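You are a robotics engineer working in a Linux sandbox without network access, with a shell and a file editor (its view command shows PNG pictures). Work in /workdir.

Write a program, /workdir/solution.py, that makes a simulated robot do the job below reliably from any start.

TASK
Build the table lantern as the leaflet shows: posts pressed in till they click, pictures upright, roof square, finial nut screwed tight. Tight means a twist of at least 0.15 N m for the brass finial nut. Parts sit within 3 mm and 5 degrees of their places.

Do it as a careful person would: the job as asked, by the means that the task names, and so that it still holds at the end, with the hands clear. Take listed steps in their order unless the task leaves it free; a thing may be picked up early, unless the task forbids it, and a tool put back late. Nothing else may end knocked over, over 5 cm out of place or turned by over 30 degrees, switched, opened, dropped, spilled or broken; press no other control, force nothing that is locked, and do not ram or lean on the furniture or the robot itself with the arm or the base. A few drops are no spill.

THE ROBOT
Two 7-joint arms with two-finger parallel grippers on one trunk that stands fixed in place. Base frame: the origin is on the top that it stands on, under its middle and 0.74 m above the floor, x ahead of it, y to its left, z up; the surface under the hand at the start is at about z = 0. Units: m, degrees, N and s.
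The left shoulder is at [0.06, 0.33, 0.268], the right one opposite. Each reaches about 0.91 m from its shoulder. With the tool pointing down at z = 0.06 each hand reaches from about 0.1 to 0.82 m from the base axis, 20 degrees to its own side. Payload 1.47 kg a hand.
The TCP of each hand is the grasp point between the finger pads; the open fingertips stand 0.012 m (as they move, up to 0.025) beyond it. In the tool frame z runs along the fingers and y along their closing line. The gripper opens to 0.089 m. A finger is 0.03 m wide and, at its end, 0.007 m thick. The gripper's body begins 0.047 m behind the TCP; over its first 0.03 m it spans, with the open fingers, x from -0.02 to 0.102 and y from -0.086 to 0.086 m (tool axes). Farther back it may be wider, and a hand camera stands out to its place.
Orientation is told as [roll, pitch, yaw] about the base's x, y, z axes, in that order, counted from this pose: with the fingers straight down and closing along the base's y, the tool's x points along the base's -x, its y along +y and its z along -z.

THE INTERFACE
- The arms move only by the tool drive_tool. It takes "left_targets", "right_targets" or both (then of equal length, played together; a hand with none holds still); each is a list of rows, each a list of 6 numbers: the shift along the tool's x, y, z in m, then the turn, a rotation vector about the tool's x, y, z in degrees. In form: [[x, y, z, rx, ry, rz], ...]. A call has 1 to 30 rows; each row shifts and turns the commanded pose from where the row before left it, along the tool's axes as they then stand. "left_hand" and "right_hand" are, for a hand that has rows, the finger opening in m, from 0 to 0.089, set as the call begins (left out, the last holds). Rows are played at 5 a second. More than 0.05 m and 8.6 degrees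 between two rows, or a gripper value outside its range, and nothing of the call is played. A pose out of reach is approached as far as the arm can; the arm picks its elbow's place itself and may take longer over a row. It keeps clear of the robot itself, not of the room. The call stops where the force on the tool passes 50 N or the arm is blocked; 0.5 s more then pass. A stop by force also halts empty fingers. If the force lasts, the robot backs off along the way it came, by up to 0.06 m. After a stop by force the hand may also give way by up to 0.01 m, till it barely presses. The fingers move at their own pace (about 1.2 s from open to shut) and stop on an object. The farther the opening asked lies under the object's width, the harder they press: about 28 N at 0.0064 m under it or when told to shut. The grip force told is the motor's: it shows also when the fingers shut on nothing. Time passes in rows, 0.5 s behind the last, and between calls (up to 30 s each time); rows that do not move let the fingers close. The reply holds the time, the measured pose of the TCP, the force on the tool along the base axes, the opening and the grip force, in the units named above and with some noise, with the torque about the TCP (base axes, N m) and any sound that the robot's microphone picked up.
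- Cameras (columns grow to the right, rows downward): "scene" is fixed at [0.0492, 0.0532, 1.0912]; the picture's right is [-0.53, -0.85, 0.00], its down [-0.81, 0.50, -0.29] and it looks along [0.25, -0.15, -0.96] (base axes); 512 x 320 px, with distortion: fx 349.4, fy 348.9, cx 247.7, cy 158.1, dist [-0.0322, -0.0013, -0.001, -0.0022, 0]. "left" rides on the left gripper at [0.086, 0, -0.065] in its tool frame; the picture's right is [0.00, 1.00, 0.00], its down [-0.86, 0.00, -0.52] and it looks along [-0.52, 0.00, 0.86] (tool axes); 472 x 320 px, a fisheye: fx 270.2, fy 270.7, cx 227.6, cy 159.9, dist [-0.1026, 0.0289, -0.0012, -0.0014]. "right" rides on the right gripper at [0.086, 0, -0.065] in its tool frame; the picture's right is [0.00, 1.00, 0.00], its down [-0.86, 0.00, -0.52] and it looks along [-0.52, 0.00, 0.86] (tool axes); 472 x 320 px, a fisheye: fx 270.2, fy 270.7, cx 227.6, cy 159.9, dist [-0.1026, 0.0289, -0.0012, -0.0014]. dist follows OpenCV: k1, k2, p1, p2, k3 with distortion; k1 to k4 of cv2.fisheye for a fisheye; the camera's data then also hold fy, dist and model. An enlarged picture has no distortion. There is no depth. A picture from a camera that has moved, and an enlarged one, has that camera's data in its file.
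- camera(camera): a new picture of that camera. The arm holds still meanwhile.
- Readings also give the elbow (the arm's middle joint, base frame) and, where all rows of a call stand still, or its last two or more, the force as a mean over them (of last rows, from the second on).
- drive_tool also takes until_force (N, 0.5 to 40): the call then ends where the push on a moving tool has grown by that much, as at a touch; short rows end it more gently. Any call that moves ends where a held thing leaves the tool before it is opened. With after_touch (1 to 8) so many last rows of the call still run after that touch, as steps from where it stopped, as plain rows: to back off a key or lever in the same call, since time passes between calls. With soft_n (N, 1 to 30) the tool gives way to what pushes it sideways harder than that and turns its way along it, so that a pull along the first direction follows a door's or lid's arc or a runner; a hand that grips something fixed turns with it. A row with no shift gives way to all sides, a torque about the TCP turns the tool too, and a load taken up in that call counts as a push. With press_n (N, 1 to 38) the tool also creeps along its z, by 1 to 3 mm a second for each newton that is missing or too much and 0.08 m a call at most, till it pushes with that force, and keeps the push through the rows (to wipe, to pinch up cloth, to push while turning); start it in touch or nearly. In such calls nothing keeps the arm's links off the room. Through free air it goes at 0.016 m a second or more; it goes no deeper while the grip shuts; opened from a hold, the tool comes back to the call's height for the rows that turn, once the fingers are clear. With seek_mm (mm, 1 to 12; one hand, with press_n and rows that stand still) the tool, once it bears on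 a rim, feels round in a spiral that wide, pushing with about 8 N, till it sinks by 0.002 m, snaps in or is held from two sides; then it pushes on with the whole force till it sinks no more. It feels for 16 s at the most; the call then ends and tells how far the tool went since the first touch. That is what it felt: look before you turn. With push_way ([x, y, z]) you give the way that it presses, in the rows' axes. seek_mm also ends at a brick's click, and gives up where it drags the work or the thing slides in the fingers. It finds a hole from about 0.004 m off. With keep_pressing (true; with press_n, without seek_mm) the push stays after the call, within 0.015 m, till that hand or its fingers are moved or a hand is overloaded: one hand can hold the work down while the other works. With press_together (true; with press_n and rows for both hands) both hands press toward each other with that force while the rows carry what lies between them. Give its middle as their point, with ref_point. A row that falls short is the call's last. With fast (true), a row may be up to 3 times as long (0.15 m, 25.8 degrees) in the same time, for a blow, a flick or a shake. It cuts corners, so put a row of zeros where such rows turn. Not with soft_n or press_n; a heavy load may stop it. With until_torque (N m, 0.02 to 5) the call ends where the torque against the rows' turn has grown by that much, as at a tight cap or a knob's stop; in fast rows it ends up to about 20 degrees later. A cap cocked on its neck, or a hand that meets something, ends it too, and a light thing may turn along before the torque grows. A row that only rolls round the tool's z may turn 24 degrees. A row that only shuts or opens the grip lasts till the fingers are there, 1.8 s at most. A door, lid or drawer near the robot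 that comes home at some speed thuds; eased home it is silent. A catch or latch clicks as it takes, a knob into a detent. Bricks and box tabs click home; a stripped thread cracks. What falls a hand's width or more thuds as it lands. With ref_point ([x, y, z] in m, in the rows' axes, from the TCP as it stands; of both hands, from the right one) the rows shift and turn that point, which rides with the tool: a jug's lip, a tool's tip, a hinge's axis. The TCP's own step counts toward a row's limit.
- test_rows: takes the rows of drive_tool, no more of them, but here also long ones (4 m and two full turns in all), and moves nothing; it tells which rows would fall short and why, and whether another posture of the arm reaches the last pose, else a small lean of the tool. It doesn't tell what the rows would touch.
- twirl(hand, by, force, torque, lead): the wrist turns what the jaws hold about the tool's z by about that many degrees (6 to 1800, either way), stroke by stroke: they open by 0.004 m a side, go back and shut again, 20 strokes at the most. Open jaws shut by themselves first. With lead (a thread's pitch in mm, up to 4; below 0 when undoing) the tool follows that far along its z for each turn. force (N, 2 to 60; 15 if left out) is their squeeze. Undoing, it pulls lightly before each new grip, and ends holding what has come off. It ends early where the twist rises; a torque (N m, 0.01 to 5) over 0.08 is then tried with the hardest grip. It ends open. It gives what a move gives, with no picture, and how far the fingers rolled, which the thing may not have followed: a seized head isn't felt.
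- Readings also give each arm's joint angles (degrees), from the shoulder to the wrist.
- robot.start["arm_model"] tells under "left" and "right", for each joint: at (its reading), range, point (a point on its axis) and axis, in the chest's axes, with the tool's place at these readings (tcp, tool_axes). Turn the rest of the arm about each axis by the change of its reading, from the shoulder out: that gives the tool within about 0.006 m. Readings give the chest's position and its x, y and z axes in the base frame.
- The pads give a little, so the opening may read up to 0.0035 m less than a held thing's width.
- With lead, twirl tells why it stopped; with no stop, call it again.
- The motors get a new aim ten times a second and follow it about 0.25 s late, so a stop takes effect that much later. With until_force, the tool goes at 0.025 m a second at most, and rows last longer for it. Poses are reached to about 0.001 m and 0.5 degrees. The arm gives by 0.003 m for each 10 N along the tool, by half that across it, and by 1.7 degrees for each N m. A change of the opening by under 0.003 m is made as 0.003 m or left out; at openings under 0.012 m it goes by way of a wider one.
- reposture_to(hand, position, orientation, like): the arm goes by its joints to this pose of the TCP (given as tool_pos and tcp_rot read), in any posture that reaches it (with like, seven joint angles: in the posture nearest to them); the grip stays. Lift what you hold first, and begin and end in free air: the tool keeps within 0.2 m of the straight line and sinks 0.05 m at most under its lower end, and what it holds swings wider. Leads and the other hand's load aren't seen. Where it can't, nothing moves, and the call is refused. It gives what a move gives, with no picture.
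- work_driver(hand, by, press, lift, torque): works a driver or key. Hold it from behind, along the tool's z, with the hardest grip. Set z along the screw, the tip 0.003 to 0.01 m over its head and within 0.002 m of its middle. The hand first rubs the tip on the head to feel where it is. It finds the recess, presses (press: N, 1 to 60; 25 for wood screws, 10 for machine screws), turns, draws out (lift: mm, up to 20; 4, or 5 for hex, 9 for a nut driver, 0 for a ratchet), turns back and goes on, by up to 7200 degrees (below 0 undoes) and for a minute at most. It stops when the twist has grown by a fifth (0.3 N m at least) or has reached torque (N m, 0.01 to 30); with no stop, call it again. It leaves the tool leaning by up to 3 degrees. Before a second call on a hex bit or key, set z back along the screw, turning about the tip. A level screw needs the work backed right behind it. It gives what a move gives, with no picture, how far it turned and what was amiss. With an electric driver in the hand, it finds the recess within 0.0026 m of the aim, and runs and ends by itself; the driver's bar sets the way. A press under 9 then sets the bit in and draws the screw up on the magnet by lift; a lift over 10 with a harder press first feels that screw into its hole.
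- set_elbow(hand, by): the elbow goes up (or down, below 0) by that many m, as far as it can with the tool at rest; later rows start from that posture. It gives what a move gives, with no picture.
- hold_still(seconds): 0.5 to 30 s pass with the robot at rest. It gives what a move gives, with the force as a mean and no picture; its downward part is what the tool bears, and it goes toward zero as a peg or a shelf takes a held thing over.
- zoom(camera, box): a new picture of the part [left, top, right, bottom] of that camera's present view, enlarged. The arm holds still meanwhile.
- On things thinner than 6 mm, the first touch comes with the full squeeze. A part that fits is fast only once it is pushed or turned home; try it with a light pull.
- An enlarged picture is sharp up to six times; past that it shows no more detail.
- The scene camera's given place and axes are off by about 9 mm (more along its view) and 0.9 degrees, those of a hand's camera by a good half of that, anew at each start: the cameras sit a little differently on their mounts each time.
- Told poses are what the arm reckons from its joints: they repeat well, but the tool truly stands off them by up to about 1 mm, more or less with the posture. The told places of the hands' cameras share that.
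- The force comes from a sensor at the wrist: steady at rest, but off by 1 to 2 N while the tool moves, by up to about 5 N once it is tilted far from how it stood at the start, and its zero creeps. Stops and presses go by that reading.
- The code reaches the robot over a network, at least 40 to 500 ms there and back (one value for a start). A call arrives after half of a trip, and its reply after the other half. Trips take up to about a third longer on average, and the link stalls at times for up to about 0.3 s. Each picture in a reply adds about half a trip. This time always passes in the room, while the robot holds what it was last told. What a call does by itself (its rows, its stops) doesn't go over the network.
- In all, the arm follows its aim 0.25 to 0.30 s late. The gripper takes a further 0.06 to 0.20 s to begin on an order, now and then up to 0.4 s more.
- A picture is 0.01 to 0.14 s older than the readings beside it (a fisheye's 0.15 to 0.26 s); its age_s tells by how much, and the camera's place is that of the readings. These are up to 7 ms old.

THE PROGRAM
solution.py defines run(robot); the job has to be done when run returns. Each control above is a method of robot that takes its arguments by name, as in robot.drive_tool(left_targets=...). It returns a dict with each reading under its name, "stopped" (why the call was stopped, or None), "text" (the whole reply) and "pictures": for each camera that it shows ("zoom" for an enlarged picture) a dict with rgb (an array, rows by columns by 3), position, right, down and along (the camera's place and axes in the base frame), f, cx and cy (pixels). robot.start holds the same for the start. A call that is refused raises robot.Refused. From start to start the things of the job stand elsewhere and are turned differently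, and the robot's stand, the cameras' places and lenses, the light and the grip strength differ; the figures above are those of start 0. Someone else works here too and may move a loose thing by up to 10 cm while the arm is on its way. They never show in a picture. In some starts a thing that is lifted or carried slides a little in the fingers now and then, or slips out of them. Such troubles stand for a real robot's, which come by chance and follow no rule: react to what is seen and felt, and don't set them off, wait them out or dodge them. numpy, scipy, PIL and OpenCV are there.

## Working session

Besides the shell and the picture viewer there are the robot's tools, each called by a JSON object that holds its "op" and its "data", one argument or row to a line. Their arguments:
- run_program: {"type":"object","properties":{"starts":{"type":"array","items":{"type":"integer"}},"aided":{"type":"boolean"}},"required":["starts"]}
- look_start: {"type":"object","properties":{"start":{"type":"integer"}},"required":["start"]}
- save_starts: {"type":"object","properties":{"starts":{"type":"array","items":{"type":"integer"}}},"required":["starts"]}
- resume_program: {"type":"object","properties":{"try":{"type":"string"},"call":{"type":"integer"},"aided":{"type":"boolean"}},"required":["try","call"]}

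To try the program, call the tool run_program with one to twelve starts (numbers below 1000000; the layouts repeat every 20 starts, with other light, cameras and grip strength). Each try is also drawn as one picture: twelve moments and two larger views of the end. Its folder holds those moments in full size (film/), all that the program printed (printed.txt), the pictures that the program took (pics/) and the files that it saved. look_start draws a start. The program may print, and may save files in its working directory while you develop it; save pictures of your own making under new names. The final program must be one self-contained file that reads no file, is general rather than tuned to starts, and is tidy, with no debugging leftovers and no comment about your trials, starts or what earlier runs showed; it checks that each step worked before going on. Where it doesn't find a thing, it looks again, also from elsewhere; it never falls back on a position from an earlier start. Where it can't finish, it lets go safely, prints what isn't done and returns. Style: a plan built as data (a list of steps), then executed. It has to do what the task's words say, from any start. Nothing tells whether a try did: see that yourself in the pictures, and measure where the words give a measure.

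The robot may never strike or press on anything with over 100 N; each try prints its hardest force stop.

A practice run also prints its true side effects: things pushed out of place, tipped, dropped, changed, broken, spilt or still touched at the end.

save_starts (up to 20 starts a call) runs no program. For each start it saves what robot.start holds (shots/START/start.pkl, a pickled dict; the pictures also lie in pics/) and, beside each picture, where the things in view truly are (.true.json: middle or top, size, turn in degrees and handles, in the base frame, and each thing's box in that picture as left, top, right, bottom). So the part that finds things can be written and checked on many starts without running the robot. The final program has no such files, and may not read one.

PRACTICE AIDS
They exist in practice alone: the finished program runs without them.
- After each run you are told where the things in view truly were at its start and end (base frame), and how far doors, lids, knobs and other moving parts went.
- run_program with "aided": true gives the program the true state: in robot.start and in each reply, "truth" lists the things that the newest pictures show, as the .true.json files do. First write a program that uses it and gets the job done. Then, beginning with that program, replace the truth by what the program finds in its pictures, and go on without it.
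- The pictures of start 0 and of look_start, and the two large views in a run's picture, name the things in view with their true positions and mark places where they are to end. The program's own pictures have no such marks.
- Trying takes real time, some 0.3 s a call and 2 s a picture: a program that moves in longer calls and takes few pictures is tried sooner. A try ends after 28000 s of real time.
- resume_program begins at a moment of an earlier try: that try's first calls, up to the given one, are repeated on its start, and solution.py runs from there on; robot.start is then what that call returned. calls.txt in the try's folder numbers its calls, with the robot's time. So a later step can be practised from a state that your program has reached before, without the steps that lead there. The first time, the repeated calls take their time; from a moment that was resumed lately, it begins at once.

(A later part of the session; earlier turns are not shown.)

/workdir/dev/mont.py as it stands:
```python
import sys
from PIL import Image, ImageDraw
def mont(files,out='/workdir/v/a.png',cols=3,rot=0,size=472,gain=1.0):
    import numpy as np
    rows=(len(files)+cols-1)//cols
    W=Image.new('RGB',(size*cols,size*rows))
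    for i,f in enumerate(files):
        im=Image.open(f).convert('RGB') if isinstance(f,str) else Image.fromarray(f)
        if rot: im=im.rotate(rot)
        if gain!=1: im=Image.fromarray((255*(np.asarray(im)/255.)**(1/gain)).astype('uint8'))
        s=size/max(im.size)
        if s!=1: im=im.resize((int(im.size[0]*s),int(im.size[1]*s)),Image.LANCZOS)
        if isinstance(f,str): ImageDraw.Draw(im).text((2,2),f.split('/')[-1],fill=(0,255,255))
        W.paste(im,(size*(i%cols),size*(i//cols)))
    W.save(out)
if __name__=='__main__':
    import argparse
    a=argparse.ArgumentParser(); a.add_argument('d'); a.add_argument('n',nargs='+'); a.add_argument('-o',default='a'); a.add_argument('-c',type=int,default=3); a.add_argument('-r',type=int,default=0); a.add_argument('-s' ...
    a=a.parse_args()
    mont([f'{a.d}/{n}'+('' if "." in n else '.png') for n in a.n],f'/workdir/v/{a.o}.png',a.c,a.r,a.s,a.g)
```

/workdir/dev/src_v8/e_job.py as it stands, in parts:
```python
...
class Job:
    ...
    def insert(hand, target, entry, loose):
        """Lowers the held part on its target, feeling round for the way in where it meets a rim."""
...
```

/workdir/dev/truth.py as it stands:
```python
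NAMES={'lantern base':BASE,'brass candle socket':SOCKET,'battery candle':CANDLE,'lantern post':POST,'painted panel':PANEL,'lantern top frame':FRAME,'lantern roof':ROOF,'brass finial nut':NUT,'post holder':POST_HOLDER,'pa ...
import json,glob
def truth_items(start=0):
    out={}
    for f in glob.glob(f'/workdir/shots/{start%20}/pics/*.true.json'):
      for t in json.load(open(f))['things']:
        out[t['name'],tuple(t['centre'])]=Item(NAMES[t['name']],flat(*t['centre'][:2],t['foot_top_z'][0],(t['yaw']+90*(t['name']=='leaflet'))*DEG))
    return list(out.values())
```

{"op": "run_program", "data": {
  "starts": [241,243,244,246,248,252,255,257],
  "aided": true
}}

```text
start 241: the program ran to its end; ended at 1946 s after 648 calls; force stops 0; side effects: none; picture: runs/035_start241/film.png
truly, at the start (base frame, m): lantern base middle [0.414, -0.15, 0.015], turned 124.0 degrees; painted panel middle [0.238, -0.329, 0.076], turned -90.0 degrees; painted panel middle [0.282, -0.329, 0.076], turned -90.0 degrees; painted panel middle [0.33, -0.329, 0.076], turned -90.0 degrees; painted panel middle [0.378, -0.329, 0.076], turned -90.0 degrees; brass candle socket middle [0.243, -0.222, 0.017], turned -66.0 degrees; battery candle middle [0.503, 0.024, 0.04], turned -121.0 degrees; lantern top frame middle [0.338, -0.557, 0.036], turned -175.0 degrees; lantern roof middle [0.545, -0.512, 0.022], turned 51.0 degrees; lantern post middle [0.4, 0.19, 0.092], turned -102.0 degrees; lantern post middle [0.39, 0.141, 0.092], turned -102.0 degrees; lantern post middle [0.38, 0.092, 0.092], turned -102.0 degrees; lantern post middle [0.37, 0.043, 0.092], turned -102.0 degrees; brass finial nut middle [0.142, -0.082, 0.015], turned -127.0 degrees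; panel holder middle [0.308, -0.329, 0.015], turned -90.0 degrees; post holder middle [0.385, 0.116, 0.011], turned -102.0 degrees
truly, at the end (base frame, m): lantern base middle [0.414, -0.15, 0.015], turned 124.0 degrees; painted panel middle [0.373, -0.177, 0.1], turned -56.0 degrees; painted panel middle [0.387, -0.108, 0.1], turned 34.0 degrees; painted panel middle [0.443, -0.191, 0.1], turned -146.0 degrees; painted panel middle [0.456, -0.122, 0.1], turned -56.0 degrees; battery candle middle [0.414, -0.151, 0.059], turned -132.0 degrees; lantern top frame middle [0.533, -0.262, 0.028], turned -41.0 degrees; lantern roof middle [0.545, -0.512, 0.022], turned 51.0 degrees; lantern post middle [0.345, -0.136, 0.1], turned -146.0 degrees; lantern post middle [0.428, -0.081, 0.1], turned -146.0 degrees; lantern post middle [0.484, -0.164, 0.1], turned -146.0 degrees; lantern post middle [0.401, -0.219, 0.1], turned -146.0 degrees; brass finial nut middle [0.142, -0.082, 0.015], turned -127.0 degrees; red tape gun middle [0.284, 0.834, 0.029], turned 10.0 degrees; panel holder middle [0.308, -0.329, 0.015], turned -90.0 degrees
DROP top frame [411.7 -315.6 216.4 | [-0.2  0. ] yaw 23.4]
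top frame: dropped on purpose
top frame: no frame is within reach
top frame: no frame is within reach
top frame: no frame is within reach
top frame: no frame is within reach
top frame: no frame is within reach
top frame: no frame is within reach
Stopped, as no frame is within reach. Not done: top frame, roof, finial nut.
cpu 2704

start 243: the program ran to its end; ended at 1142 s after 510 calls; force stops 0; side effects: none; picture: runs/035_start243/film.png
truly, at the start (base frame, m): lantern base middle [0.284, -0.016, 0.015], turned -130.0 degrees; painted panel middle [0.231, -0.211, 0.076], turned -90.0 degrees; painted panel middle [0.275, -0.211, 0.076], turned -90.0 degrees; painted panel middle [0.323, -0.211, 0.076], turned -90.0 degrees; painted panel middle [0.371, -0.211, 0.076], turned -90.0 degrees; brass candle socket middle [0.38, 0.204, 0.017], turned 70.0 degrees; battery candle middle [0.304, 0.338, 0.04], turned -99.0 degrees; lantern top frame middle [0.298, -0.44, 0.036], turned 104.0 degrees; lantern roof middle [0.603, -0.381, 0.022], turned 5.0 degrees; lantern post middle [0.496, 0.264, 0.092], turned -100.0 degrees; lantern post middle [0.487, 0.214, 0.092], turned -100.0 degrees; lantern post middle [0.479, 0.165, 0.092], turned -100.0 degrees; lantern post middle [0.47, 0.116, 0.092], turned -100.0 degrees; brass finial nut middle [0.123, 0.125, 0.015], turned 123.0 degrees; leaflet middle [0.654, 0.0, 0.133], turned -90.0 degrees; post holder middle [0.483, 0.19, 0.011], turned -100.0 degrees
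truly, at the end (base frame, m): lantern base middle [0.284, -0.017, 0.015], turned -130.0 degrees; painted panel middle [0.252, -0.055, 0.1], turned -40.0 degrees; painted panel middle [0.246, 0.015, 0.1], turned -130.0 degrees; painted panel middle [0.323, -0.049, 0.1], turned -130.0 degrees; painted panel middle [0.317, 0.021, 0.1], turned -40.0 degrees; lantern top frame middle [0.284, -0.017, 0.206], turned 140.0 degrees; lantern roof middle [0.284, -0.017, 0.208], turned 140.0 degrees; lantern post middle [0.29, -0.088, 0.1], turned -130.0 degrees; lantern post middle [0.278, 0.053, 0.1], turned 140.0 degrees; lantern post middle [0.355, -0.011, 0.1], turned -40.0 degrees; lantern post middle [0.214, -0.023, 0.1], turned -130.0 degrees; brass finial nut middle [0.284, -0.017, 0.245], turned 116.0 degrees
panel 1: the panel 1 does not go in
top frame: dropped on purpose
DROP roof [603.2 -381.2 137.4 | [0.2 0.1] yaw 95.2]
roof: dropped on purpose
roof: the fingers did not close on the roof
The lantern is built.
cpu 237

start 244: the program ran to its end; ended at 929 s after 418 calls; force stops 0; side effects: none; picture: runs/035_start244/film.png
truly, at the start (base frame, m): lantern base middle [0.221, -0.143, 0.015], turned 86.0 degrees; painted panel middle [0.279, -0.298, 0.076], turned -89.0 degrees; painted panel middle [0.323, -0.297, 0.076], turned -89.0 degrees; painted panel middle [0.371, -0.296, 0.076], turned -89.0 degrees; painted panel middle [0.419, -0.295, 0.076], turned -89.0 degrees; brass candle socket middle [0.407, 0.002, 0.017], turned 75.0 degrees; battery candle middle [0.176, 0.155, 0.04], turned 156.0 degrees; lantern top frame middle [0.329, -0.454, 0.036], turned -64.0 degrees; lantern roof middle [0.586, -0.539, 0.022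], turned 150.0 degrees; lantern post middle [0.338, 0.224, 0.092], turned -71.0 degrees; lantern post middle [0.354, 0.177, 0.092], turned -71.0 degrees; lantern post middle [0.371, 0.13, 0.092], turned -71.0 degrees; lantern post middle [0.387, 0.082, 0.092], turned -71.0 degrees; brass finial nut middle [0.478, -0.045, 0.015], turned -167.0 degrees; post holder middle [0.363, 0.153, 0.011], turned -71.0 degrees; panel holder middle [0.349, -0.296, 0.015], turned -89.0 degrees
truly, at the end (base frame, m): lantern base middle [0.221, -0.143, 0.015], turned 86.0 degrees; painted panel middle [0.217, -0.192, 0.1], turned -4.0 degrees; painted panel middle [0.172, -0.14, 0.1], turned -94.0 degrees; painted panel middle [0.27, -0.147, 0.1], turned -94.0 degrees; painted panel middle [0.225, -0.093, 0.1], turned -4.0 degrees; lantern top frame middle [0.221, -0.143, 0.206], turned -93.0 degrees; lantern roof middle [0.221, -0.143, 0.208], turned -4.0 degrees; lantern post middle [0.174, -0.09, 0.1], turned -94.0 degrees; lantern post middle [0.167, -0.189, 0.1], turned -4.0 degrees; lantern post middle [0.274, -0.097, 0.1], turned -94.0 degrees; lantern post middle [0.267, -0.197, 0.1], turned -94.0 degrees; brass finial nut middle [0.221, -0.143, 0.245], turned -175.0 degrees
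DROP top frame [367.0 -322.6 215.2 | [0.1 0.1] yaw -45.1]
top frame: dropped on purpose
DROP roof [585.4 -539.2 147.2 | [0.  0.3] yaw -30.2]
roof: dropped on purpose
The lantern is built.
cpu 162

start 246: the program ran to its end; ended at 1009 s after 426 calls; force stops 0; side effects: none; picture: runs/035_start246/film.png
truly, at the start (base frame, m): lantern base middle [0.271, -0.053, 0.015], turned 136.0 degrees; painted panel middle [0.188, -0.253, 0.076], turned -82.0 degrees; painted panel middle [0.231, -0.247, 0.076], turned -82.0 degrees; painted panel middle [0.279, -0.24, 0.076], turned -82.0 degrees; painted panel middle [0.326, -0.233, 0.076], turned -82.0 degrees; brass candle socket middle [0.513, 0.252, 0.017], turned -6.0 degrees; battery candle middle [0.296, 0.092, 0.04], turned 105.0 degrees; lantern top frame middle [0.326, -0.456, 0.036], turned 74.0 degrees; lantern roof middle [0.546, -0.443, 0.022], turned -108.0 degrees; lantern post middle [0.43, 0.245, 0.092], turned -90.0 degrees; lantern post middle [0.43, 0.195, 0.092], turned -90.0 degrees; lantern post middle [0.43, 0.145, 0.092], turned -90.0 degrees; lantern post middle [0.43, 0.095, 0.092], turned -90.0 degrees; brass finial nut middle [0.292, 0.209, 0.015], turned -143.0 degrees; post holder middle [0.43, 0.17, 0.011], turned -90.0 degrees; leaflet middle [0.623, -0.06, 0.133], turned -93.0 degrees
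truly, at the end (base frame, m): lantern base middle [0.271, -0.053, 0.015], turned 136.0 degrees; painted panel middle [0.307, -0.017, 0.1], turned -44.0 degrees; painted panel middle [0.236, -0.018, 0.1], turned -134.0 degrees; painted panel middle [0.237, -0.088, 0.1], turned -44.0 degrees; painted panel middle [0.308, -0.088, 0.1], turned 46.0 degrees; lantern top frame middle [0.272, -0.053, 0.206], turned 136.0 degrees; lantern roof middle [0.272, -0.053, 0.208], turned 46.0 degrees; lantern post middle [0.27, 0.018, 0.1], turned -134.0 degrees; lantern post middle [0.201, -0.054, 0.1], turned -134.0 degrees; lantern post middle [0.342, -0.052, 0.1], turned -44.0 degrees; lantern post middle [0.272, -0.123, 0.1], turned -134.0 degrees; brass finial nut middle [0.272, -0.053, 0.245], turned 154.0 degrees
DROP top frame [369.6 -222.3 215.6 | [-0.2 -0. ] yaw -67.1]
top frame: dropped on purpose
DROP roof [467.0 -207.9 273.3 | [-0.3 -0.2] yaw 9.6]
roof: dropped on purpose
The lantern is built.
cpu 164

start 248: the program ran to its end; ended at 865 s after 400 calls; force stops 0; side effects: none; picture: runs/035_start248/film.png
truly, at the start (base frame, m): lantern base middle [0.324, -0.195, 0.015], turned -75.0 degrees; painted panel middle [0.251, -0.398, 0.076], turned -88.0 degrees; painted panel middle [0.295, -0.396, 0.076], turned -88.0 degrees; painted panel middle [0.343, -0.395, 0.076], turned -88.0 degrees; painted panel middle [0.391, -0.393, 0.076], turned -88.0 degrees; brass candle socket middle [0.117, -0.054, 0.017], turned -178.0 degrees; battery candle middle [0.2, 0.004, 0.04], turned -14.0 degrees; lantern top frame middle [0.073, -0.477, 0.036], turned -179.0 degrees; lantern roof middle [0.445, -0.587, 0.022], turned -135.0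 degrees; lantern post middle [0.387, 0.128, 0.092], turned -110.0 degrees; lantern post middle [0.37, 0.081, 0.092], turned -110.0 degrees; lantern post middle [0.352, 0.034, 0.092], turned -110.0 degrees; lantern post middle [0.335, -0.013, 0.092], turned -110.0 degrees; brass finial nut middle [0.142, -0.111, 0.015], turned 130.0 degrees; post holder middle [0.361, 0.057, 0.011], turned -110.0 degrees; leaflet middle [0.557, -0.192, 0.133], turned -90.0 degrees
truly, at the end (base frame, m): lantern base middle [0.324, -0.196, 0.015], turned -75.0 degrees; painted panel middle [0.276, -0.209, 0.1], turned -75.0 degrees; painted panel middle [0.312, -0.147, 0.1], turned -164.0 degrees; painted panel middle [0.337, -0.244, 0.1], turned -165.0 degrees; painted panel middle [0.372, -0.182, 0.1], turned -74.0 degrees; lantern top frame middle [0.324, -0.196, 0.206], turned 16.0 degrees; lantern roof middle [0.325, -0.196, 0.208], turned -164.0 degrees; lantern post middle [0.263, -0.161, 0.1], turned -75.0 degrees; lantern post middle [0.359, -0.134, 0.1], turned -164.0 degrees; lantern post middle [0.386, -0.231, 0.1], turned -164.0 degrees; lantern post middle [0.289, -0.257, 0.1], turned -164.0 degrees; brass finial nut middle [0.324, -0.196, 0.245], turned 132.0 degrees; panel holder middle [0.316, -0.396, 0.015], turned -88.0 degrees; red tape gun middle [0.184, 0.784, 0.029], turned 10.0 degrees
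DROP top frame [204.8 -485.3 228.4 | [5.2 0.1] yaw -143.2]
top frame: dropped on purpose
DROP roof [445.2 -586.1 245.2 | [0.1 0.1] yaw -44.0]
roof: dropped on purpose
The lantern is built.
cpu 120

start 252: the program ran to its end; ended at 1681 s after 623 calls; force stops 0; side effects: none; picture: runs/035_start252/film.png
truly, at the start (base frame, m): lantern base middle [0.273, -0.189, 0.015], turned 68.0 degrees; painted panel middle [0.252, -0.411, 0.076], turned -75.0 degrees; painted panel middle [0.295, -0.4, 0.076], turned -75.0 degrees; painted panel middle [0.341, -0.387, 0.076], turned -75.0 degrees; painted panel middle [0.387, -0.375, 0.076], turned -75.0 degrees; brass candle socket middle [0.102, -0.014, 0.017], turned -153.0 degrees; battery candle middle [0.318, 0.146, 0.04], turned 57.0 degrees; lantern top frame middle [0.111, -0.564, 0.036], turned -58.0 degrees; lantern roof middle [0.389, -0.627, 0.022], turned -142.0 degrees; lantern post middle [0.448, 0.081, 0.092], turned -90.0 degrees; lantern post middle [0.449, 0.031, 0.092], turned -90.0 degrees; lantern post middle [0.449, -0.019, 0.092], turned -90.0 degrees; lantern post middle [0.449, -0.069, 0.092], turned -90.0 degrees; brass finial nut middle [0.264, -0.036, 0.015], turned 27.0 degrees; post holder middle [0.449, 0.006, 0.011], turned -90.0 degrees; panel holder middle [0.32, -0.393, 0.015], turned -75.0 degrees
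truly, at the end (base frame, m): lantern base middle [0.273, -0.189, 0.015], turned 68.0 degrees; painted panel middle [0.226, -0.172, 0.1], turned 68.0 degrees; painted panel middle [0.254, -0.236, 0.1], turned -22.0 degrees; painted panel middle [0.32, -0.207, 0.1], turned 68.0 degrees; painted panel middle [0.292, -0.143, 0.1], turned -21.0 degrees; lantern top frame middle [0.407, -0.527, 0.033], turned 10.0 degrees; lantern roof middle [0.389, -0.628, 0.022], turned -142.0 degrees; lantern post middle [0.337, -0.161, 0.1], turned -112.0 degrees; lantern post middle [0.3, -0.254, 0.1], turned -112.0 degrees; lantern post middle [0.208, -0.217, 0.1], turned -22.0 degrees; lantern post middle [0.245, -0.124, 0.1], turned -112.0 degrees; brass finial nut middle [0.264, -0.036, 0.015], turned 27.0 degrees; red tape gun middle [0.284, 0.784, 0.029], turned 10.0 degrees; panel holder middle [0.32, -0.393, 0.015], turned -75.0 degrees
socket: the socket is not where it was
DROP top frame [305.7 -466.1 215.2 | [0.  0.1] yaw 1.8]
top frame: dropped on purpose
top frame: the frame was not found
top frame: the frame was not found
top frame: the frame was not found
top frame: the frame was not found
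top frame: the frame was not found
top frame: the frame was not found
Stopped, as the frame was not found. Not done: top frame, roof, finial nut.
cpu 1911

start 255: the program ran to its end; ended at 1406 s after 698 calls; force stops 0; side effects: none; picture: runs/035_start255/film.png
truly, at the start (base frame, m): lantern base middle [0.256, -0.096, 0.015], turned 179.0 degrees; painted panel middle [0.216, -0.285, 0.076], turned -74.0 degrees; painted panel middle [0.258, -0.274, 0.076], turned -74.0 degrees; painted panel middle [0.304, -0.261, 0.076], turned -74.0 degrees; painted panel middle [0.35, -0.248, 0.076], turned -74.0 degrees; brass candle socket middle [0.206, 0.062, 0.017], turned -147.0 degrees; battery candle middle [0.447, -0.207, 0.04], turned 0.0 degrees; lantern top frame middle [0.236, -0.46, 0.036], turned -83.0 degrees; lantern roof middle [0.447, -0.622, 0.022], turned 135.0 degrees; lantern post middle [0.431, 0.186, 0.092], turned -128.0 degrees; lantern post middle [0.4, 0.147, 0.092], turned -128.0 degrees; lantern post middle [0.37, 0.107, 0.092], turned -128.0 degrees; lantern post middle [0.339, 0.068, 0.092], turned -128.0 degrees; brass finial nut middle [0.202, 0.214, 0.015], turned -105.0 degrees; panel holder middle [0.283, -0.267, 0.015], turned -74.0 degrees; post holder middle [0.385, 0.127, 0.011], turned -128.0 degrees
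truly, at the end (base frame, m): lantern base middle [0.256, -0.096, 0.015], turned 179.0 degrees; painted panel middle [0.256, -0.146, 0.1], turned -1.0 degrees; painted panel middle [0.207, -0.095, 0.1], turned -91.0 degrees; painted panel middle [0.307, -0.097, 0.1], turned 89.0 degrees; painted panel middle [0.437, -0.127, 0.002], turned -91.0 degrees; brass candle socket middle [0.257, -0.096, 0.031], turned 125.0 degrees; battery candle middle [0.256, -0.096, 0.059], turned 29.0 degrees; lantern top frame middle [0.256, -0.097, 0.206], turned -1.0 degrees; lantern roof middle [0.257, -0.096, 0.208], turned -2.0 degrees; lantern post middle [0.208, -0.045, 0.1], turned 179.0 degrees; lantern post middle [0.305, -0.147, 0.1], turned 179.0 degrees; lantern post middle [0.205, -0.145, 0.1], turned 179.0 degrees; lantern post middle [0.308, -0.047, 0.1], turned -91.0 degrees; brass finial nut middle [0.256, -0.097, 0.245], turned -160.0 degrees
panel 1: the panel 1 does not go in
panel 1: the panel 1 does not go in
panel 1: the panel 1 does not go in
panel 1: the panel 1 does not go in
panel 1: the panel 1 does not go in
panel 1: the panel 1 does not go in
DROP top frame [237.5 -459.8 160.9 | [ 0.2 -0. ] yaw -82.4]
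top frame: dropped on purpose
DROP roof [448.1 -620.0 272.0 | [ 0.1 -0. ] yaw -44.8]
roof: dropped on purpose
roof: the right hand lost its load
The lantern is built.
cpu 574

start 257: the program ran to its end; ended at 903 s after 563 calls; force stops 0; side effects: none; picture: runs/035_start257/film.png
truly, at the start (base frame, m): lantern base middle [0.241, -0.244, 0.015], turned 180.0 degrees; painted panel middle [0.28, -0.39, 0.076], turned -90.0 degrees; painted panel middle [0.324, -0.39, 0.076], turned -90.0 degrees; painted panel middle [0.372, -0.39, 0.076], turned -90.0 degrees; painted panel middle [0.42, -0.39, 0.076], turned -90.0 degrees; brass candle socket middle [0.292, -0.079, 0.017], turned 23.0 degrees; battery candle middle [0.262, 0.013, 0.04], turned -139.0 degrees; lantern top frame middle [0.123, -0.484, 0.036], turned -62.0 degrees; lantern roof middle [0.431, -0.633, 0.022], turned 143.0 degrees; lantern post middle [0.454, 0.077, 0.092], turned -84.0 degrees; lantern post middle [0.46, 0.027, 0.092], turned -84.0 degrees; lantern post middle [0.465, -0.023, 0.092], turned -84.0 degrees; lantern post middle [0.471, -0.073, 0.092], turned -84.0 degrees; brass finial nut middle [0.406, -0.174, 0.015], turned 116.0 degrees; panel holder middle [0.35, -0.39, 0.015], turned -90.0 degrees; post holder middle [0.462, 0.002, 0.011], turned -84.0 degrees
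truly, at the end (base frame, m): lantern base middle [0.237, -0.239, 0.015], turned -176.0 degrees; painted panel middle [0.283, -0.431, 0.074], turned 64.0 degrees; painted panel middle [0.324, -0.39, 0.076], turned -90.0 degrees; painted panel middle [0.241, -0.288, 0.1], turned -176.0 degrees; painted panel middle [0.42, -0.39, 0.076], turned -90.0 degrees; brass candle socket middle [0.237, -0.238, 0.031], turned -48.0 degrees; battery candle middle [0.238, -0.239, 0.059], turned -165.0 degrees; lantern top frame middle [0.123, -0.484, 0.036], turned -62.0 degrees; lantern roof middle [0.431, -0.633, 0.022], turned 143.0 degrees; lantern post middle [0.184, -0.193, 0.1], turned -86.0 degrees; lantern post middle [0.283, -0.186, 0.1], turned -86.0 degrees; lantern post middle [0.29, -0.286, 0.1], turned -86.0 degrees; lantern post middle [0.191, -0.293, 0.1], turned -86.0 degrees; brass finial nut middle [0.406, -0.174, 0.015], turned 116.0 degrees; red tape gun middle [0.284, 0.784, 0.029], turned 10.0 degrees; panel holder middle [0.35, -0.39, 0.015], turned -90.0 degrees
panel 2: the panel 2 does not go in
panel 2: the panel 2 does not go in
panel 2: the panel 2 does not go in
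panel 2: the panel 2 does not go in
panel 2: the panel 2 does not go in
panel 2: the panel 2 does not go in
panel 2: the panel 2 does not go in
Stopped, as the panel 2 does not go in. Not done: panel 2, panel 3, panel 4, top frame, roof, finial nut.
cpu 41
```

```bash
cd /workdir; for s in 255 257 243; do echo "=== $s"; grep CAL runs/035_start$s/dev.txt; done; awk '/STEP panel 1/,/STEP panel 2/' runs/035_start255/dev.txt | grep -vE "drive r2  p" | sed -E 's/ T=\[[^]]*\]//; s/ J=\[[^]]*\]//; s/stopped in row//' | cut -c1-150 | head -75
```

```text
=== 255
CAL left [-5.24  2.13 -6.46] [ 0.02  0.29 -0.05] [255.6 -95.8 0.0 | [0. 0.] yaw -1.1]
CAL right [0.98 0.78 8.23] [-0.17  0.05 -0.39] [256.7 -95.6 0.0 | [0. 0.] yaw -1.0]
=== 257
CAL left [ 1.23  3.67 -8.09] [-0.03  0.15  0.48] [241.0 -244.1 0.0 | [0. 0.] yaw 179.7]
CAL right [ 1.14 -0.3   9.93] [-0.08  0.04 -0.22] [242.4 -244.7 0.0 | [0. 0.] yaw 179.8]
=== 243
CAL left [-3.77  2.51  0.42] [ 0.05  0.26 -0.3 ] [284.3 -16.2 0.0 | [0. 0.] yaw -129.5]
CAL right [ 0.28 -2.25 -7.5 ] [-0.55  0.12 -0.  ] [284.0 -16.0 0.0 | [0. 0.] yaw -129.6]
STEP panel 1
  #155 272s drive r2 right_hand=0.024 p=[304.8,-146.6,255.2] r=[0.0,-0.1,178.9] F=[0.1,0.3,-0.1] o=24.0 g=0.0 
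    chose right [348.8 -247.4 133.0 | [0.7 0. ] yaw 106.0] pen 0 polar [  0.3  269.95] room 11.4 cost 22.1
  #157 276s drive r13 right_hand=0.024 p=[392.3,-234.6,219.9] r=[0.7,-0.2,106.0] F=[0.1,0.2,-0.2] o=24.0 g=0.0 
  #159 278s drive r5  p=[349.5,-246.8,220.1] r=[0.7,-0.3,106.0] F=[0.3,0.4,-0.2] o=24.0 g=0.1 
    fit 158 PANEL [353.1 -246.4 6.1 | [-1.7  0. ] yaw 105.8] d=[-0.2 -0.2  0. ] [-2.4  0.  -0.2] score 0.95 n 165
  #161 280s drive r3  p=[347.8,-248.3,180.2] r=[-1.6,0.0,106.0] F=[0.2,0.3,-0.1] o=24.0 g=0.0 
  #162 282s drive r3 until_force=6 p=[349.0,-247.4,133.0] r=[-1.5,0.0,106.0] F=[0.1,0.3,-0.5] o=24.0 g=0.0 
  #163 284s drive r2 right_hand=0.0 p=[349.1,-247.3,133.1] r=[-1.7,0.0,105.9] F=[0.7,0.5,0.0] o=3.5 g=25.6 
  #164 286s drive r4  p=[349.1,-247.3,163.8] r=[-1.7,0.0,105.9] F=[0.4,0.3,-0.2] o=3.5 g=21.0 
  #166 290s drive r19  p=[257.7,-45.0,345.5] r=[-0.1,0.2,178.6] F=[0.1,0.2,-0.4] o=3.5 g=25.5 
    fit 167 PANE [263.9 -44.5 206.4 | [-0.1  2.7] yaw 178.6] d=[ 0.  -0.4 -4.2] [0.  2.5 0. ] score 0.64 n 118
    fit 167 PANE [274.5 -44.3 213.8 | [-0.1  7.6] yaw 178.6] d=[ 0.3 -0.9  2.2] [-0.   7.4  0. ] score 0.80 n 127
    in hand moved [16.1 -0.5  4.7] [ 0.   7.4 -0. ]
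    fit 168 BASE+SOCK+CAND+POST [256.8 -95.3 -0.0 | [0. 0.] yaw -0.9] d=[ 0. -0. -0.] [0.  0.  0.1] score 0.75 n 219
  #169 293s drive r5  p=[259.0,-45.7,345.9] r=[0.0,-7.3,179.0] F=[0.1,0.1,-0.3] o=3.5 g=25.6 
  #170 294s drive r3  p=[261.5,-44.9,330.8] r=[-0.4,-7.0,179.0] F=[4.1,0.1,14.0] o=3.5 g=25.3 
panel 1: the panel 1 does not go in
=== state r170 at call 170
  #171 296s hold_ r0 seconds=1.5 p=[261.4,-45.0,330.6] r=[-0.4,-7.0,179.0] F=[4.2,0.1,13.9] o=3.5 g=25.7 
  #172 298s drive r4  p=[258.5,-45.2,351.6] r=[0.1,-7.4,179.0] F=[0.0,0.4,-0.3] o=3.5 g=25.5 
  #174 304s drive r28  p=[256.8,-44.8,351.9] r=[0.0,0.0,-0.9] F=[-0.2,0.2,-0.5] o=3.5 g=25.3 
    fit 175 PANE [239.7 -45.5 219.5 | [-0.   7.9] yaw -0.9] d=[ 0.4 -0.5  7.3] [-0.   0.5  0. ] score 0.78 n 127
    in hand moved [ 0.8 -0.2  0.6] [-0.  0.  0.]
    fit 176 BASE+SOCK+CAND+POST [256.2 -96.1 -0.0 | [0. 0.] yaw -1.1] d=[-0.5 -0.7 -0. ] [ 0.   0.  -0.2] score 0.85 n 214
  #177 306s drive r4  p=[256.8,-45.5,347.2] r=[0.0,-7.4,-1.1] F=[0.0,0.3,-0.5] o=3.5 g=25.4 
  #178 308s drive r3  p=[256.2,-43.6,330.8] r=[0.5,-8.0,-1.0] F=[-3.2,0.1,11.2] o=3.5 g=25.5 
panel 1: the panel 1 does not go in
=== state r178 at call 178
  #179 310s hold_ r0 seconds=1.5 p=[256.2,-43.6,330.7] r=[0.5,-8.0,-1.0] F=[-2.7,0.2,10.9] o=3.5 g=25.4 
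  #180 311s drive r4  p=[257.2,-44.8,352.9] r=[0.0,-7.4,-1.1] F=[-0.1,0.2,-0.6] o=3.5 g=25.4 
  #182 313s drive r4  p=[257.2,-45.2,351.7] r=[0.0,0.1,-1.0] F=[0.2,0.2,-0.3] o=3.5 g=25.2 
    fit 183 PANE [239.9 -45.8 220.1 | [0.  7.7] yaw -1.0] d=[ 0.4 -0.2  8.8] [0.  0.2 0. ] score 0.75 n 127
    in hand moved [-0.  -0.1 -0.8] [-0.  0.  0.]
    fit 184 BASE+SOCK+CAND+POST [256.3 -95.9 -0.0 | [0. 0.] yaw -1.2] d=[ 0.   0.2 -0. ] [ 0.   0.  -0.1] score 0.82 n 218
  #185 315s drive r4  p=[256.8,-45.0,345.5] r=[-0.1,-7.4,-1.1] F=[-0.1,0.0,-0.7] o=3.5 g=25.4 
  #186 316s drive r3  p=[255.9,-43.6,330.5] r=[0.3,-8.0,-1.1] F=[-3.5,-0.2,12.5] o=3.5 g=25.0 
panel 1: the panel 1 does not go in
=== state r186 at call 186
  #187 319s hold_ r0 seconds=1.5 p=[255.9,-43.6,330.5] r=[0.4,-8.1,-1.1] F=[-3.3,0.2,12.4] o=3.5 g=25.1 
  #188 320s drive r4  p=[257.2,-45.3,351.8] r=[-0.1,-7.4,-1.1] F=[0.2,0.1,-0.7] o=3.5 g=25.5 
  #190 326s drive r28  p=[257.2,-46.9,351.8] r=[-0.2,0.0,178.8] F=[0.0,0.1,-0.2] o=3.5 g=25.3 
    fit 191 PANE [272.2 -45.7 205.5 | [-0.2  5.6] yaw 178.8] d=[-0.  -0.2 -6.3] [-0.  -1.8  0. ] score 0.70 n 128
    in hand moved [-2.  -0.1 14.6] [-0.  0.  0.]
    fit 192 BASE+SOCK+CAND+POST [256.9 -95.9 -0.0 | [0. 0.] yaw -1.2] d=[0.7 0.1 0. ] [ 0.  0. -0.] score 0.86 n 220
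  #193 329s drive r5  p=[261.5,-46.6,360.1] r=[0.1,-7.3,179.0] F=[0.0,0.0,-0.1] o=3.5 g=25.5 
  #194 330s drive r3  p=[261.7,-46.7,336.2] r=[0.2,-7.3,179.0] F=[0.1,0.2,-0.2] o=3.5 g=25.5 
  #195 332s drive r30 until_force=4 p=[262.4,-46.3,329.9] r=[0.1,-7.3,179.0] F=[0.3,0.4,0.3] o=3.5 g=25.2  3 (right hand): FORCE
    touch [-0.7 -0.3 152.9 | [0.1 0.1] yaw 0.2]
  #196 333s drive r30 until_force=9 p=[263.1,-46.5,329.4] r=[-0.1,-7.4,179.0] F=[0.1,0.2,-0.1] o=3.5 g=25.5  3 (right hand): FORCE
    touch [-1.2 -0.6 152.4 | [-0.1  0. ] yaw 0.2]
  #198 335s drive r30 until_force=4 p=[263.3,-46.1,328.8] r=[-0.1,-7.4,179.0] F=[0.3,0.2,0.3] o=3.5 g=26.0  3 (right hand): FORCE
    touch [-1.4 -1.1 151.8 | [-0.1  0. ] yaw 0.2]
  #199 336s drive r30 until_force=9 p=[263.4,-46.5,328.1] r=[-0.4,-7.5,179.0] F=[0.3,0.1,-0.3] o=3.5 g=25.1  3 (right hand): FORCE
    touch [-1.2 -1.4 151.1 | [-0.4 -0.1] yaw 0.2]
  #201 339s drive r30 until_force=4 p=[261.0,-46.8,328.3] r=[-0.4,-7.5,179.0] F=[0.4,0.2,0.7] o=3.5 g=25.6  3 (right hand): FORCE
    touch [1.2 -1.1 151.3 | [-0.4 -0.1] yaw 0.2]
  #202 340s drive r30 until_force=9 p=[261.5,-46.6,327.3] r=[-0.1,-7.2,178.5] F=[0.3,0.1,0.5] o=3.5 g=25.0  3 (right hand): FORCE
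    touch [-0.1 -0.5 150.3 | [-0.1  0.2] yaw -0.3]
  #204 342s drive r30 until_force=4 p=[262.3,-47.6,315.5] r=[0.1,-7.0,178.6] F=[0.6,-0.7,1.0] o=3.5 g=25.3  5 (right hand): FORCE
    touch [-1.4 1.0 138.5 | [0.1 0.4] yaw -0.2]
  #205 344s drive r30 until_force=9 p=[262.6,-47.7,315.1] r=[0.1,-7.0,178.6] F=[0.7,-0.3,0.6] o=3.5 g=26.1  3 (right hand): FORCE
    touch [-1.7 1.0 138.1 | [0.1 0.4] yaw -0.2]
  #207 346s drive r30 until_force=4 p=[262.4,-46.3,315.0] r=[0.1,-7.5,178.6] F=[0.4,-1.0,0.9] o=4.0 g=25.5  3 (right hand): FORCE
    touch [-0.2 -0.4 138.0 | [ 0.1 -0.1] yaw -0.2]
  #208 347s drive r30 until_force=9 p=[262.9,-45.8,314.5] r=[0.2,-7.4,178.7] F=[0.7,-1.1,0.5] o=4.0 g=25.1  3 (right hand): FORCE
    touch [-1.0 -0.6 137.5 | [0.2 0. ] yaw -0.1]
  #210 349s drive r30 until_force=4 p=[261.7,-47.5,315.1] r=[0.1,-7.5,178.6] F=[0.3,-0.5,0.7] o=3.5 g=25.4  3 (right hand): FORCE
    touch [0.5 0.9 138.1 | [ 0.1 -0.1] yaw -0.2]
  #211 350s drive r30 until_force=9 p=[261.7,-47.5,314.9] r=[0.1,-7.5,178.6] F=[0.7,-0.8,1.0] o=3.5 g=25.6  3 (right hand): FORCE
    touch [0.5 0.9 137.9 | [ 0.1 -0.1] yaw -0.2]
  #213 353s drive r30 until_force=4 p=[264.4,-47.7,313.7] r=[0.0,-7.5,178.6] F=[0.6,-0.6,0.8] o=3.5 g=25.3  3 (right hand): FORCE
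    touch [-2.2 0.7 136.7 | [ 0.  -0.1] yaw -0.2]
  #214 354s drive r30 until_force=9 p=[264.9,-47.0,313.7] r=[0.1,-7.5,178.6] F=[0.4,-1.1,0.5] o=4.0 g=25.6  3 (right hand): FORCE
    touch [-2.7 0.3 136.7 | [ 0.1 -0.1] yaw -0.2]
```

```bash
cd /workdir; ls runs/035_start255/fits | grep -E "^(167|175)"; grep -E "fit [0-9]+ PANE \[|in hand|STEP panel" runs/035_start257/dev.txt | awk '/STEP panel 1/,0' | cut -c1-130 | head -12;  grep -E "fit [0-9]+ PANE \[|in hand|STEP panel" runs/035_start243/dev.txt | awk '/STEP panel 1/,0' | cut -c1-130 | head -6; python3 dev/slides.py 035_start255 035_start257 035_start243; ls runs/035_start257/fits | tr '\n' ' ' | tail -c 420
```

```text
167.jpg
167_37.jpg
175.jpg
STEP panel 1
    fit 177 PANE [243.1 -293.1 218.0 | [0.1 0.2] yaw -179.8] d=[-0.2 -1.5  8.5] [-0.   0.2 -0. ] score 0.79 n 126
    in hand moved [ 0.7 -0.8 -0.5] [0. 0. 0.]
STEP panel 2
    fit 197 PANE [294.4 -246.1 203.3 | [0.1 0.7] yaw 89.5] d=[-0.5 -1.4 -6.2] [0.  0.8 0. ] score 0.52 n 126
    fit 197 PANE [294.9 -221.5 193.5 | [ 0.1 -8.5] yaw 89.5] d=[  3.8  -1.8 -17.5] [ 0.  -8.4  0. ] score 0.67 n 127
    in hand moved [-22.3  -0.9  24.1] [-0.  -8.4 -0. ]
    fit 249 PANE [291.1 -266.9 209.4 | [-0.1 -7.2] yaw -90.7] d=[ 0.4 -1.6 -1.6] [ 0.   1.1 -0. ] score 0.57 n 127
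    fit 249 PANE [292.3 -250.3 214.7 | [-0.1 -2.2] yaw -90.7] d=[-4.3 -0.7  5.3] [0.  6.1 0. ] score 0.50 n 127
    in hand moved [ 0.6 -0.8  9.8] [-0. -0.  0.]
    fit 301 PANE [291.8 -265.3 218.3 | [ 0.1 -6.5] yaw -90.6] d=[ 0.4 -0.5  7.9] [0.  1.7 0. ] score 0.46 n 127
    fit 301 PANE [292.6 -241.6 226.6 | [0.1 0.6] yaw -90.6] d=[-6.2  0.1 17.9] [0.  8.8 0. ] score 0.48 n 126
STEP panel 1
    fit 173 PANE [323.1 -48.1 218.1 | [0.1 0. ] yaw -129.4] d=[-0.5 -0.6  7.9] [-0.  0. -0.] score 0.94 n 103
    in hand moved [ 0.6 -0.3  0.1] [0. 0. 0.]
    fit 225 PANE [321.9 -48.8 213.4 | [-0.  -0.5] yaw -129.7] d=[ 0.2 -0.3  3.2] [ 0.  -0.5  0. ] score 0.87 n 104
    in hand moved [-1.3 -0.2  4.8] [0. 0. 0.]
STEP panel 2
035_start255 soc:1 can:0 pos:-0 pos:-1 pos:2 pos:-1 pan:28 pan:0 pan:0 pan:19 top:-0 roo:OUT roo:-0 fin:2/t15
035_start257 soc:1 can:1 pos:2 pos:1 pos:-1 pos:6 pan:0 pan:29
035_start243 soc:-0 can:0 pos:-1 pos:-1 pos:0 pos:1 pan:-1 pan:7 pan:-1 pan:-1 top:OUT top:1 roo:1 fin:0
jpg 135.jpg 142.jpg 143.jpg 151.jpg 158.jpg 159.jpg 168.jpg 17.jpg 177.jpg 178.jpg 185.jpg 188.jpg 197.jpg 197_41.jpg 198.jpg 20.jpg 23.jpg 249.jpg 249_44.jpg 250.jpg 26.jpg 301.jpg 301_47.jpg 302.jpg 33.jpg 353.jpg 353_50.jpg 354.jpg 40.jpg 405.jpg 405_53.jpg 406.jpg 457.jpg 457_56.jpg 458.jpg 47.jpg 509.jpg 509_59.jpg 510.jpg 53.jpg 56.jpg 59.jpg 62.jpg 66.jpg 7.jpg 73.jpg 74.jpg 80.jpg 85.jpg 92.jpg 93.jpg 99.jpg 
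```

```bash
cd /workdir; python3 - <<'E'
import sys; sys.path.insert(0,'/workdir/dev')
from mont import mont
mont(['/workdir/runs/'+f+'.jpg' for f in ['035_start255/fits/167','035_start255/fits/167_37','035_start257/fits/177','035_start257/fits/197','035_start257/fits/197_41','035_start243/fits/173']],size=500)
E
awk '/STEP panel 1/,/STEP panel 2/' runs/035_start243/dev.txt | grep -E "touch|fit|hand mov" | cut -c1-90 | head -40 | awk '{printf "%s ; ", $0} END {print ""}' | sed 's/   */ /g'
```

```text
 fit 164 PANEL [325.1 -210.4 6.0 | [1.8 0. ] yaw -90.0] d=[-0.1 -0.9 0. ] [ 1. -0. -0. ; fit 173 PANE [323.1 -48.1 218.1 | [0.1 0. ] yaw -129.4] d=[-0.5 -0.6 7.9] [-0. 0. -0 ; in hand moved [ 0.6 -0.3 0.1] [0. 0. 0.] ; fit 174 BASE+SOCK+CAND+POST [283.9 -15.9 -0.0 | [0. 0.] yaw -129.6] d=[-0.2 -1.1 0. ] ; touch [-0.0 -0.2 5.8 | [ 0.1 -0.1] yaw 0.2] ; touch [-0.2 -0.6 5.3 | [ 0.1 -0. ] yaw 0.2] ; touch [-0.2 0.5 5.1 | [-0. -0.] yaw -0.1] ; touch [-0.4 0.5 5.1 | [-0. -0.] yaw -0.1] ; touch [-0.1 -1.1 5.1 | [-0. -0.] yaw -0.1] ; touch [-0.3 -1.1 5.1 | [-0. -0.] yaw -0.1] ; touch [-0.3 0.8 5.1 | [-0. 0.1] yaw -0.1] ; touch [-0.4 0.8 5.1 | [-0. 0.1] yaw -0.1] ; touch [-0.8 -0.7 5.1 | [-0. -0.] yaw -0.1] ; touch [-1.2 -0.5 5.1 | [-0. -0.] yaw -0.1] ; touch [-0.4 -0.0 4.9 | [-0. 0.2] yaw -0.1] ; touch [-0.2 -0.1 5.0 | [0.1 0.2] yaw -0.1] ; touch [-1.1 1.0 7.3 | [-0. 0.1] yaw -0.2] ; touch [-1.1 0.8 5.2 | [-0. -0.] yaw -0.1] ; touch [-1.2 0.6 5.1 | [-0. -0.] yaw -0.1] ; touch [-1.2 0.4 5.1 | [-0. -0.] yaw -0.1] ; touch [-1.3 -0.4 7.2 | [-0. -0.] yaw -0.2] ; touch [-1.4 -0.6 5.2 | [-0. -0.] yaw -0.2] ; touch [-1.3 -0.5 7.0 | [0.1 0.1] yaw -0.2] ; touch [-1.3 -0.4 4.9 | [0.1 0.1] yaw -0.2] ; touch [-0.6 -0.6 5.0 | [0.1 0.1] yaw -0.2] ; touch [-0.7 -0.7 5.2 | [0.1 0.1] yaw -0.2] ; touch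 [-0.4 -0.6 5.0 | [0.1 0.2] yaw -0.2] ; touch [-0.3 -0.5 5.0 | [0.1 0.3] yaw -0.2] ; touch [0.5 0.5 4.9 | [-0. 0.2] yaw -0.1] ; touch [0.4 0.5 4.9 | [-0. 0.2] yaw -0.1] ; touch [0.5 1.0 5.1 | [-0. 0.1] yaw -0.2] ; touch [0.5 1.0 5.1 | [-0. 0.1] yaw -0.1] ; touch [-0.3 1.1 4.9 | [-0. -0.] yaw -0.2] ; touch [-0.3 1.0 4.9 | [-0. -0.] yaw -0.2] ; fit 225 PANE [321.9 -48.8 213.4 | [-0. -0.5] yaw -129.7] d=[ 0.2 -0.3 3.2] [ 0. -0. ; in hand moved [-1.3 -0.2 4.8] [0. 0. 0.] ; fit 226 BASE+SOCK+CAND+POST [283.8 -16.8 -0.0 | [0. 0.] yaw -130.1] d=[0.7 0.5 0. ] [ ; touch [-0.3 0.2 0.2 | [-0. 0.1] yaw 0.4] ; touch [-0.0 0.1 0.2 | [-0. -0.] yaw 0.4] ; fit 233 PANEL [322.6 -48.5 30.0 | [0. 0.] yaw -129.9] d=[-0.6 0.1 0. ] [0. 0. 0.2] ; 
```

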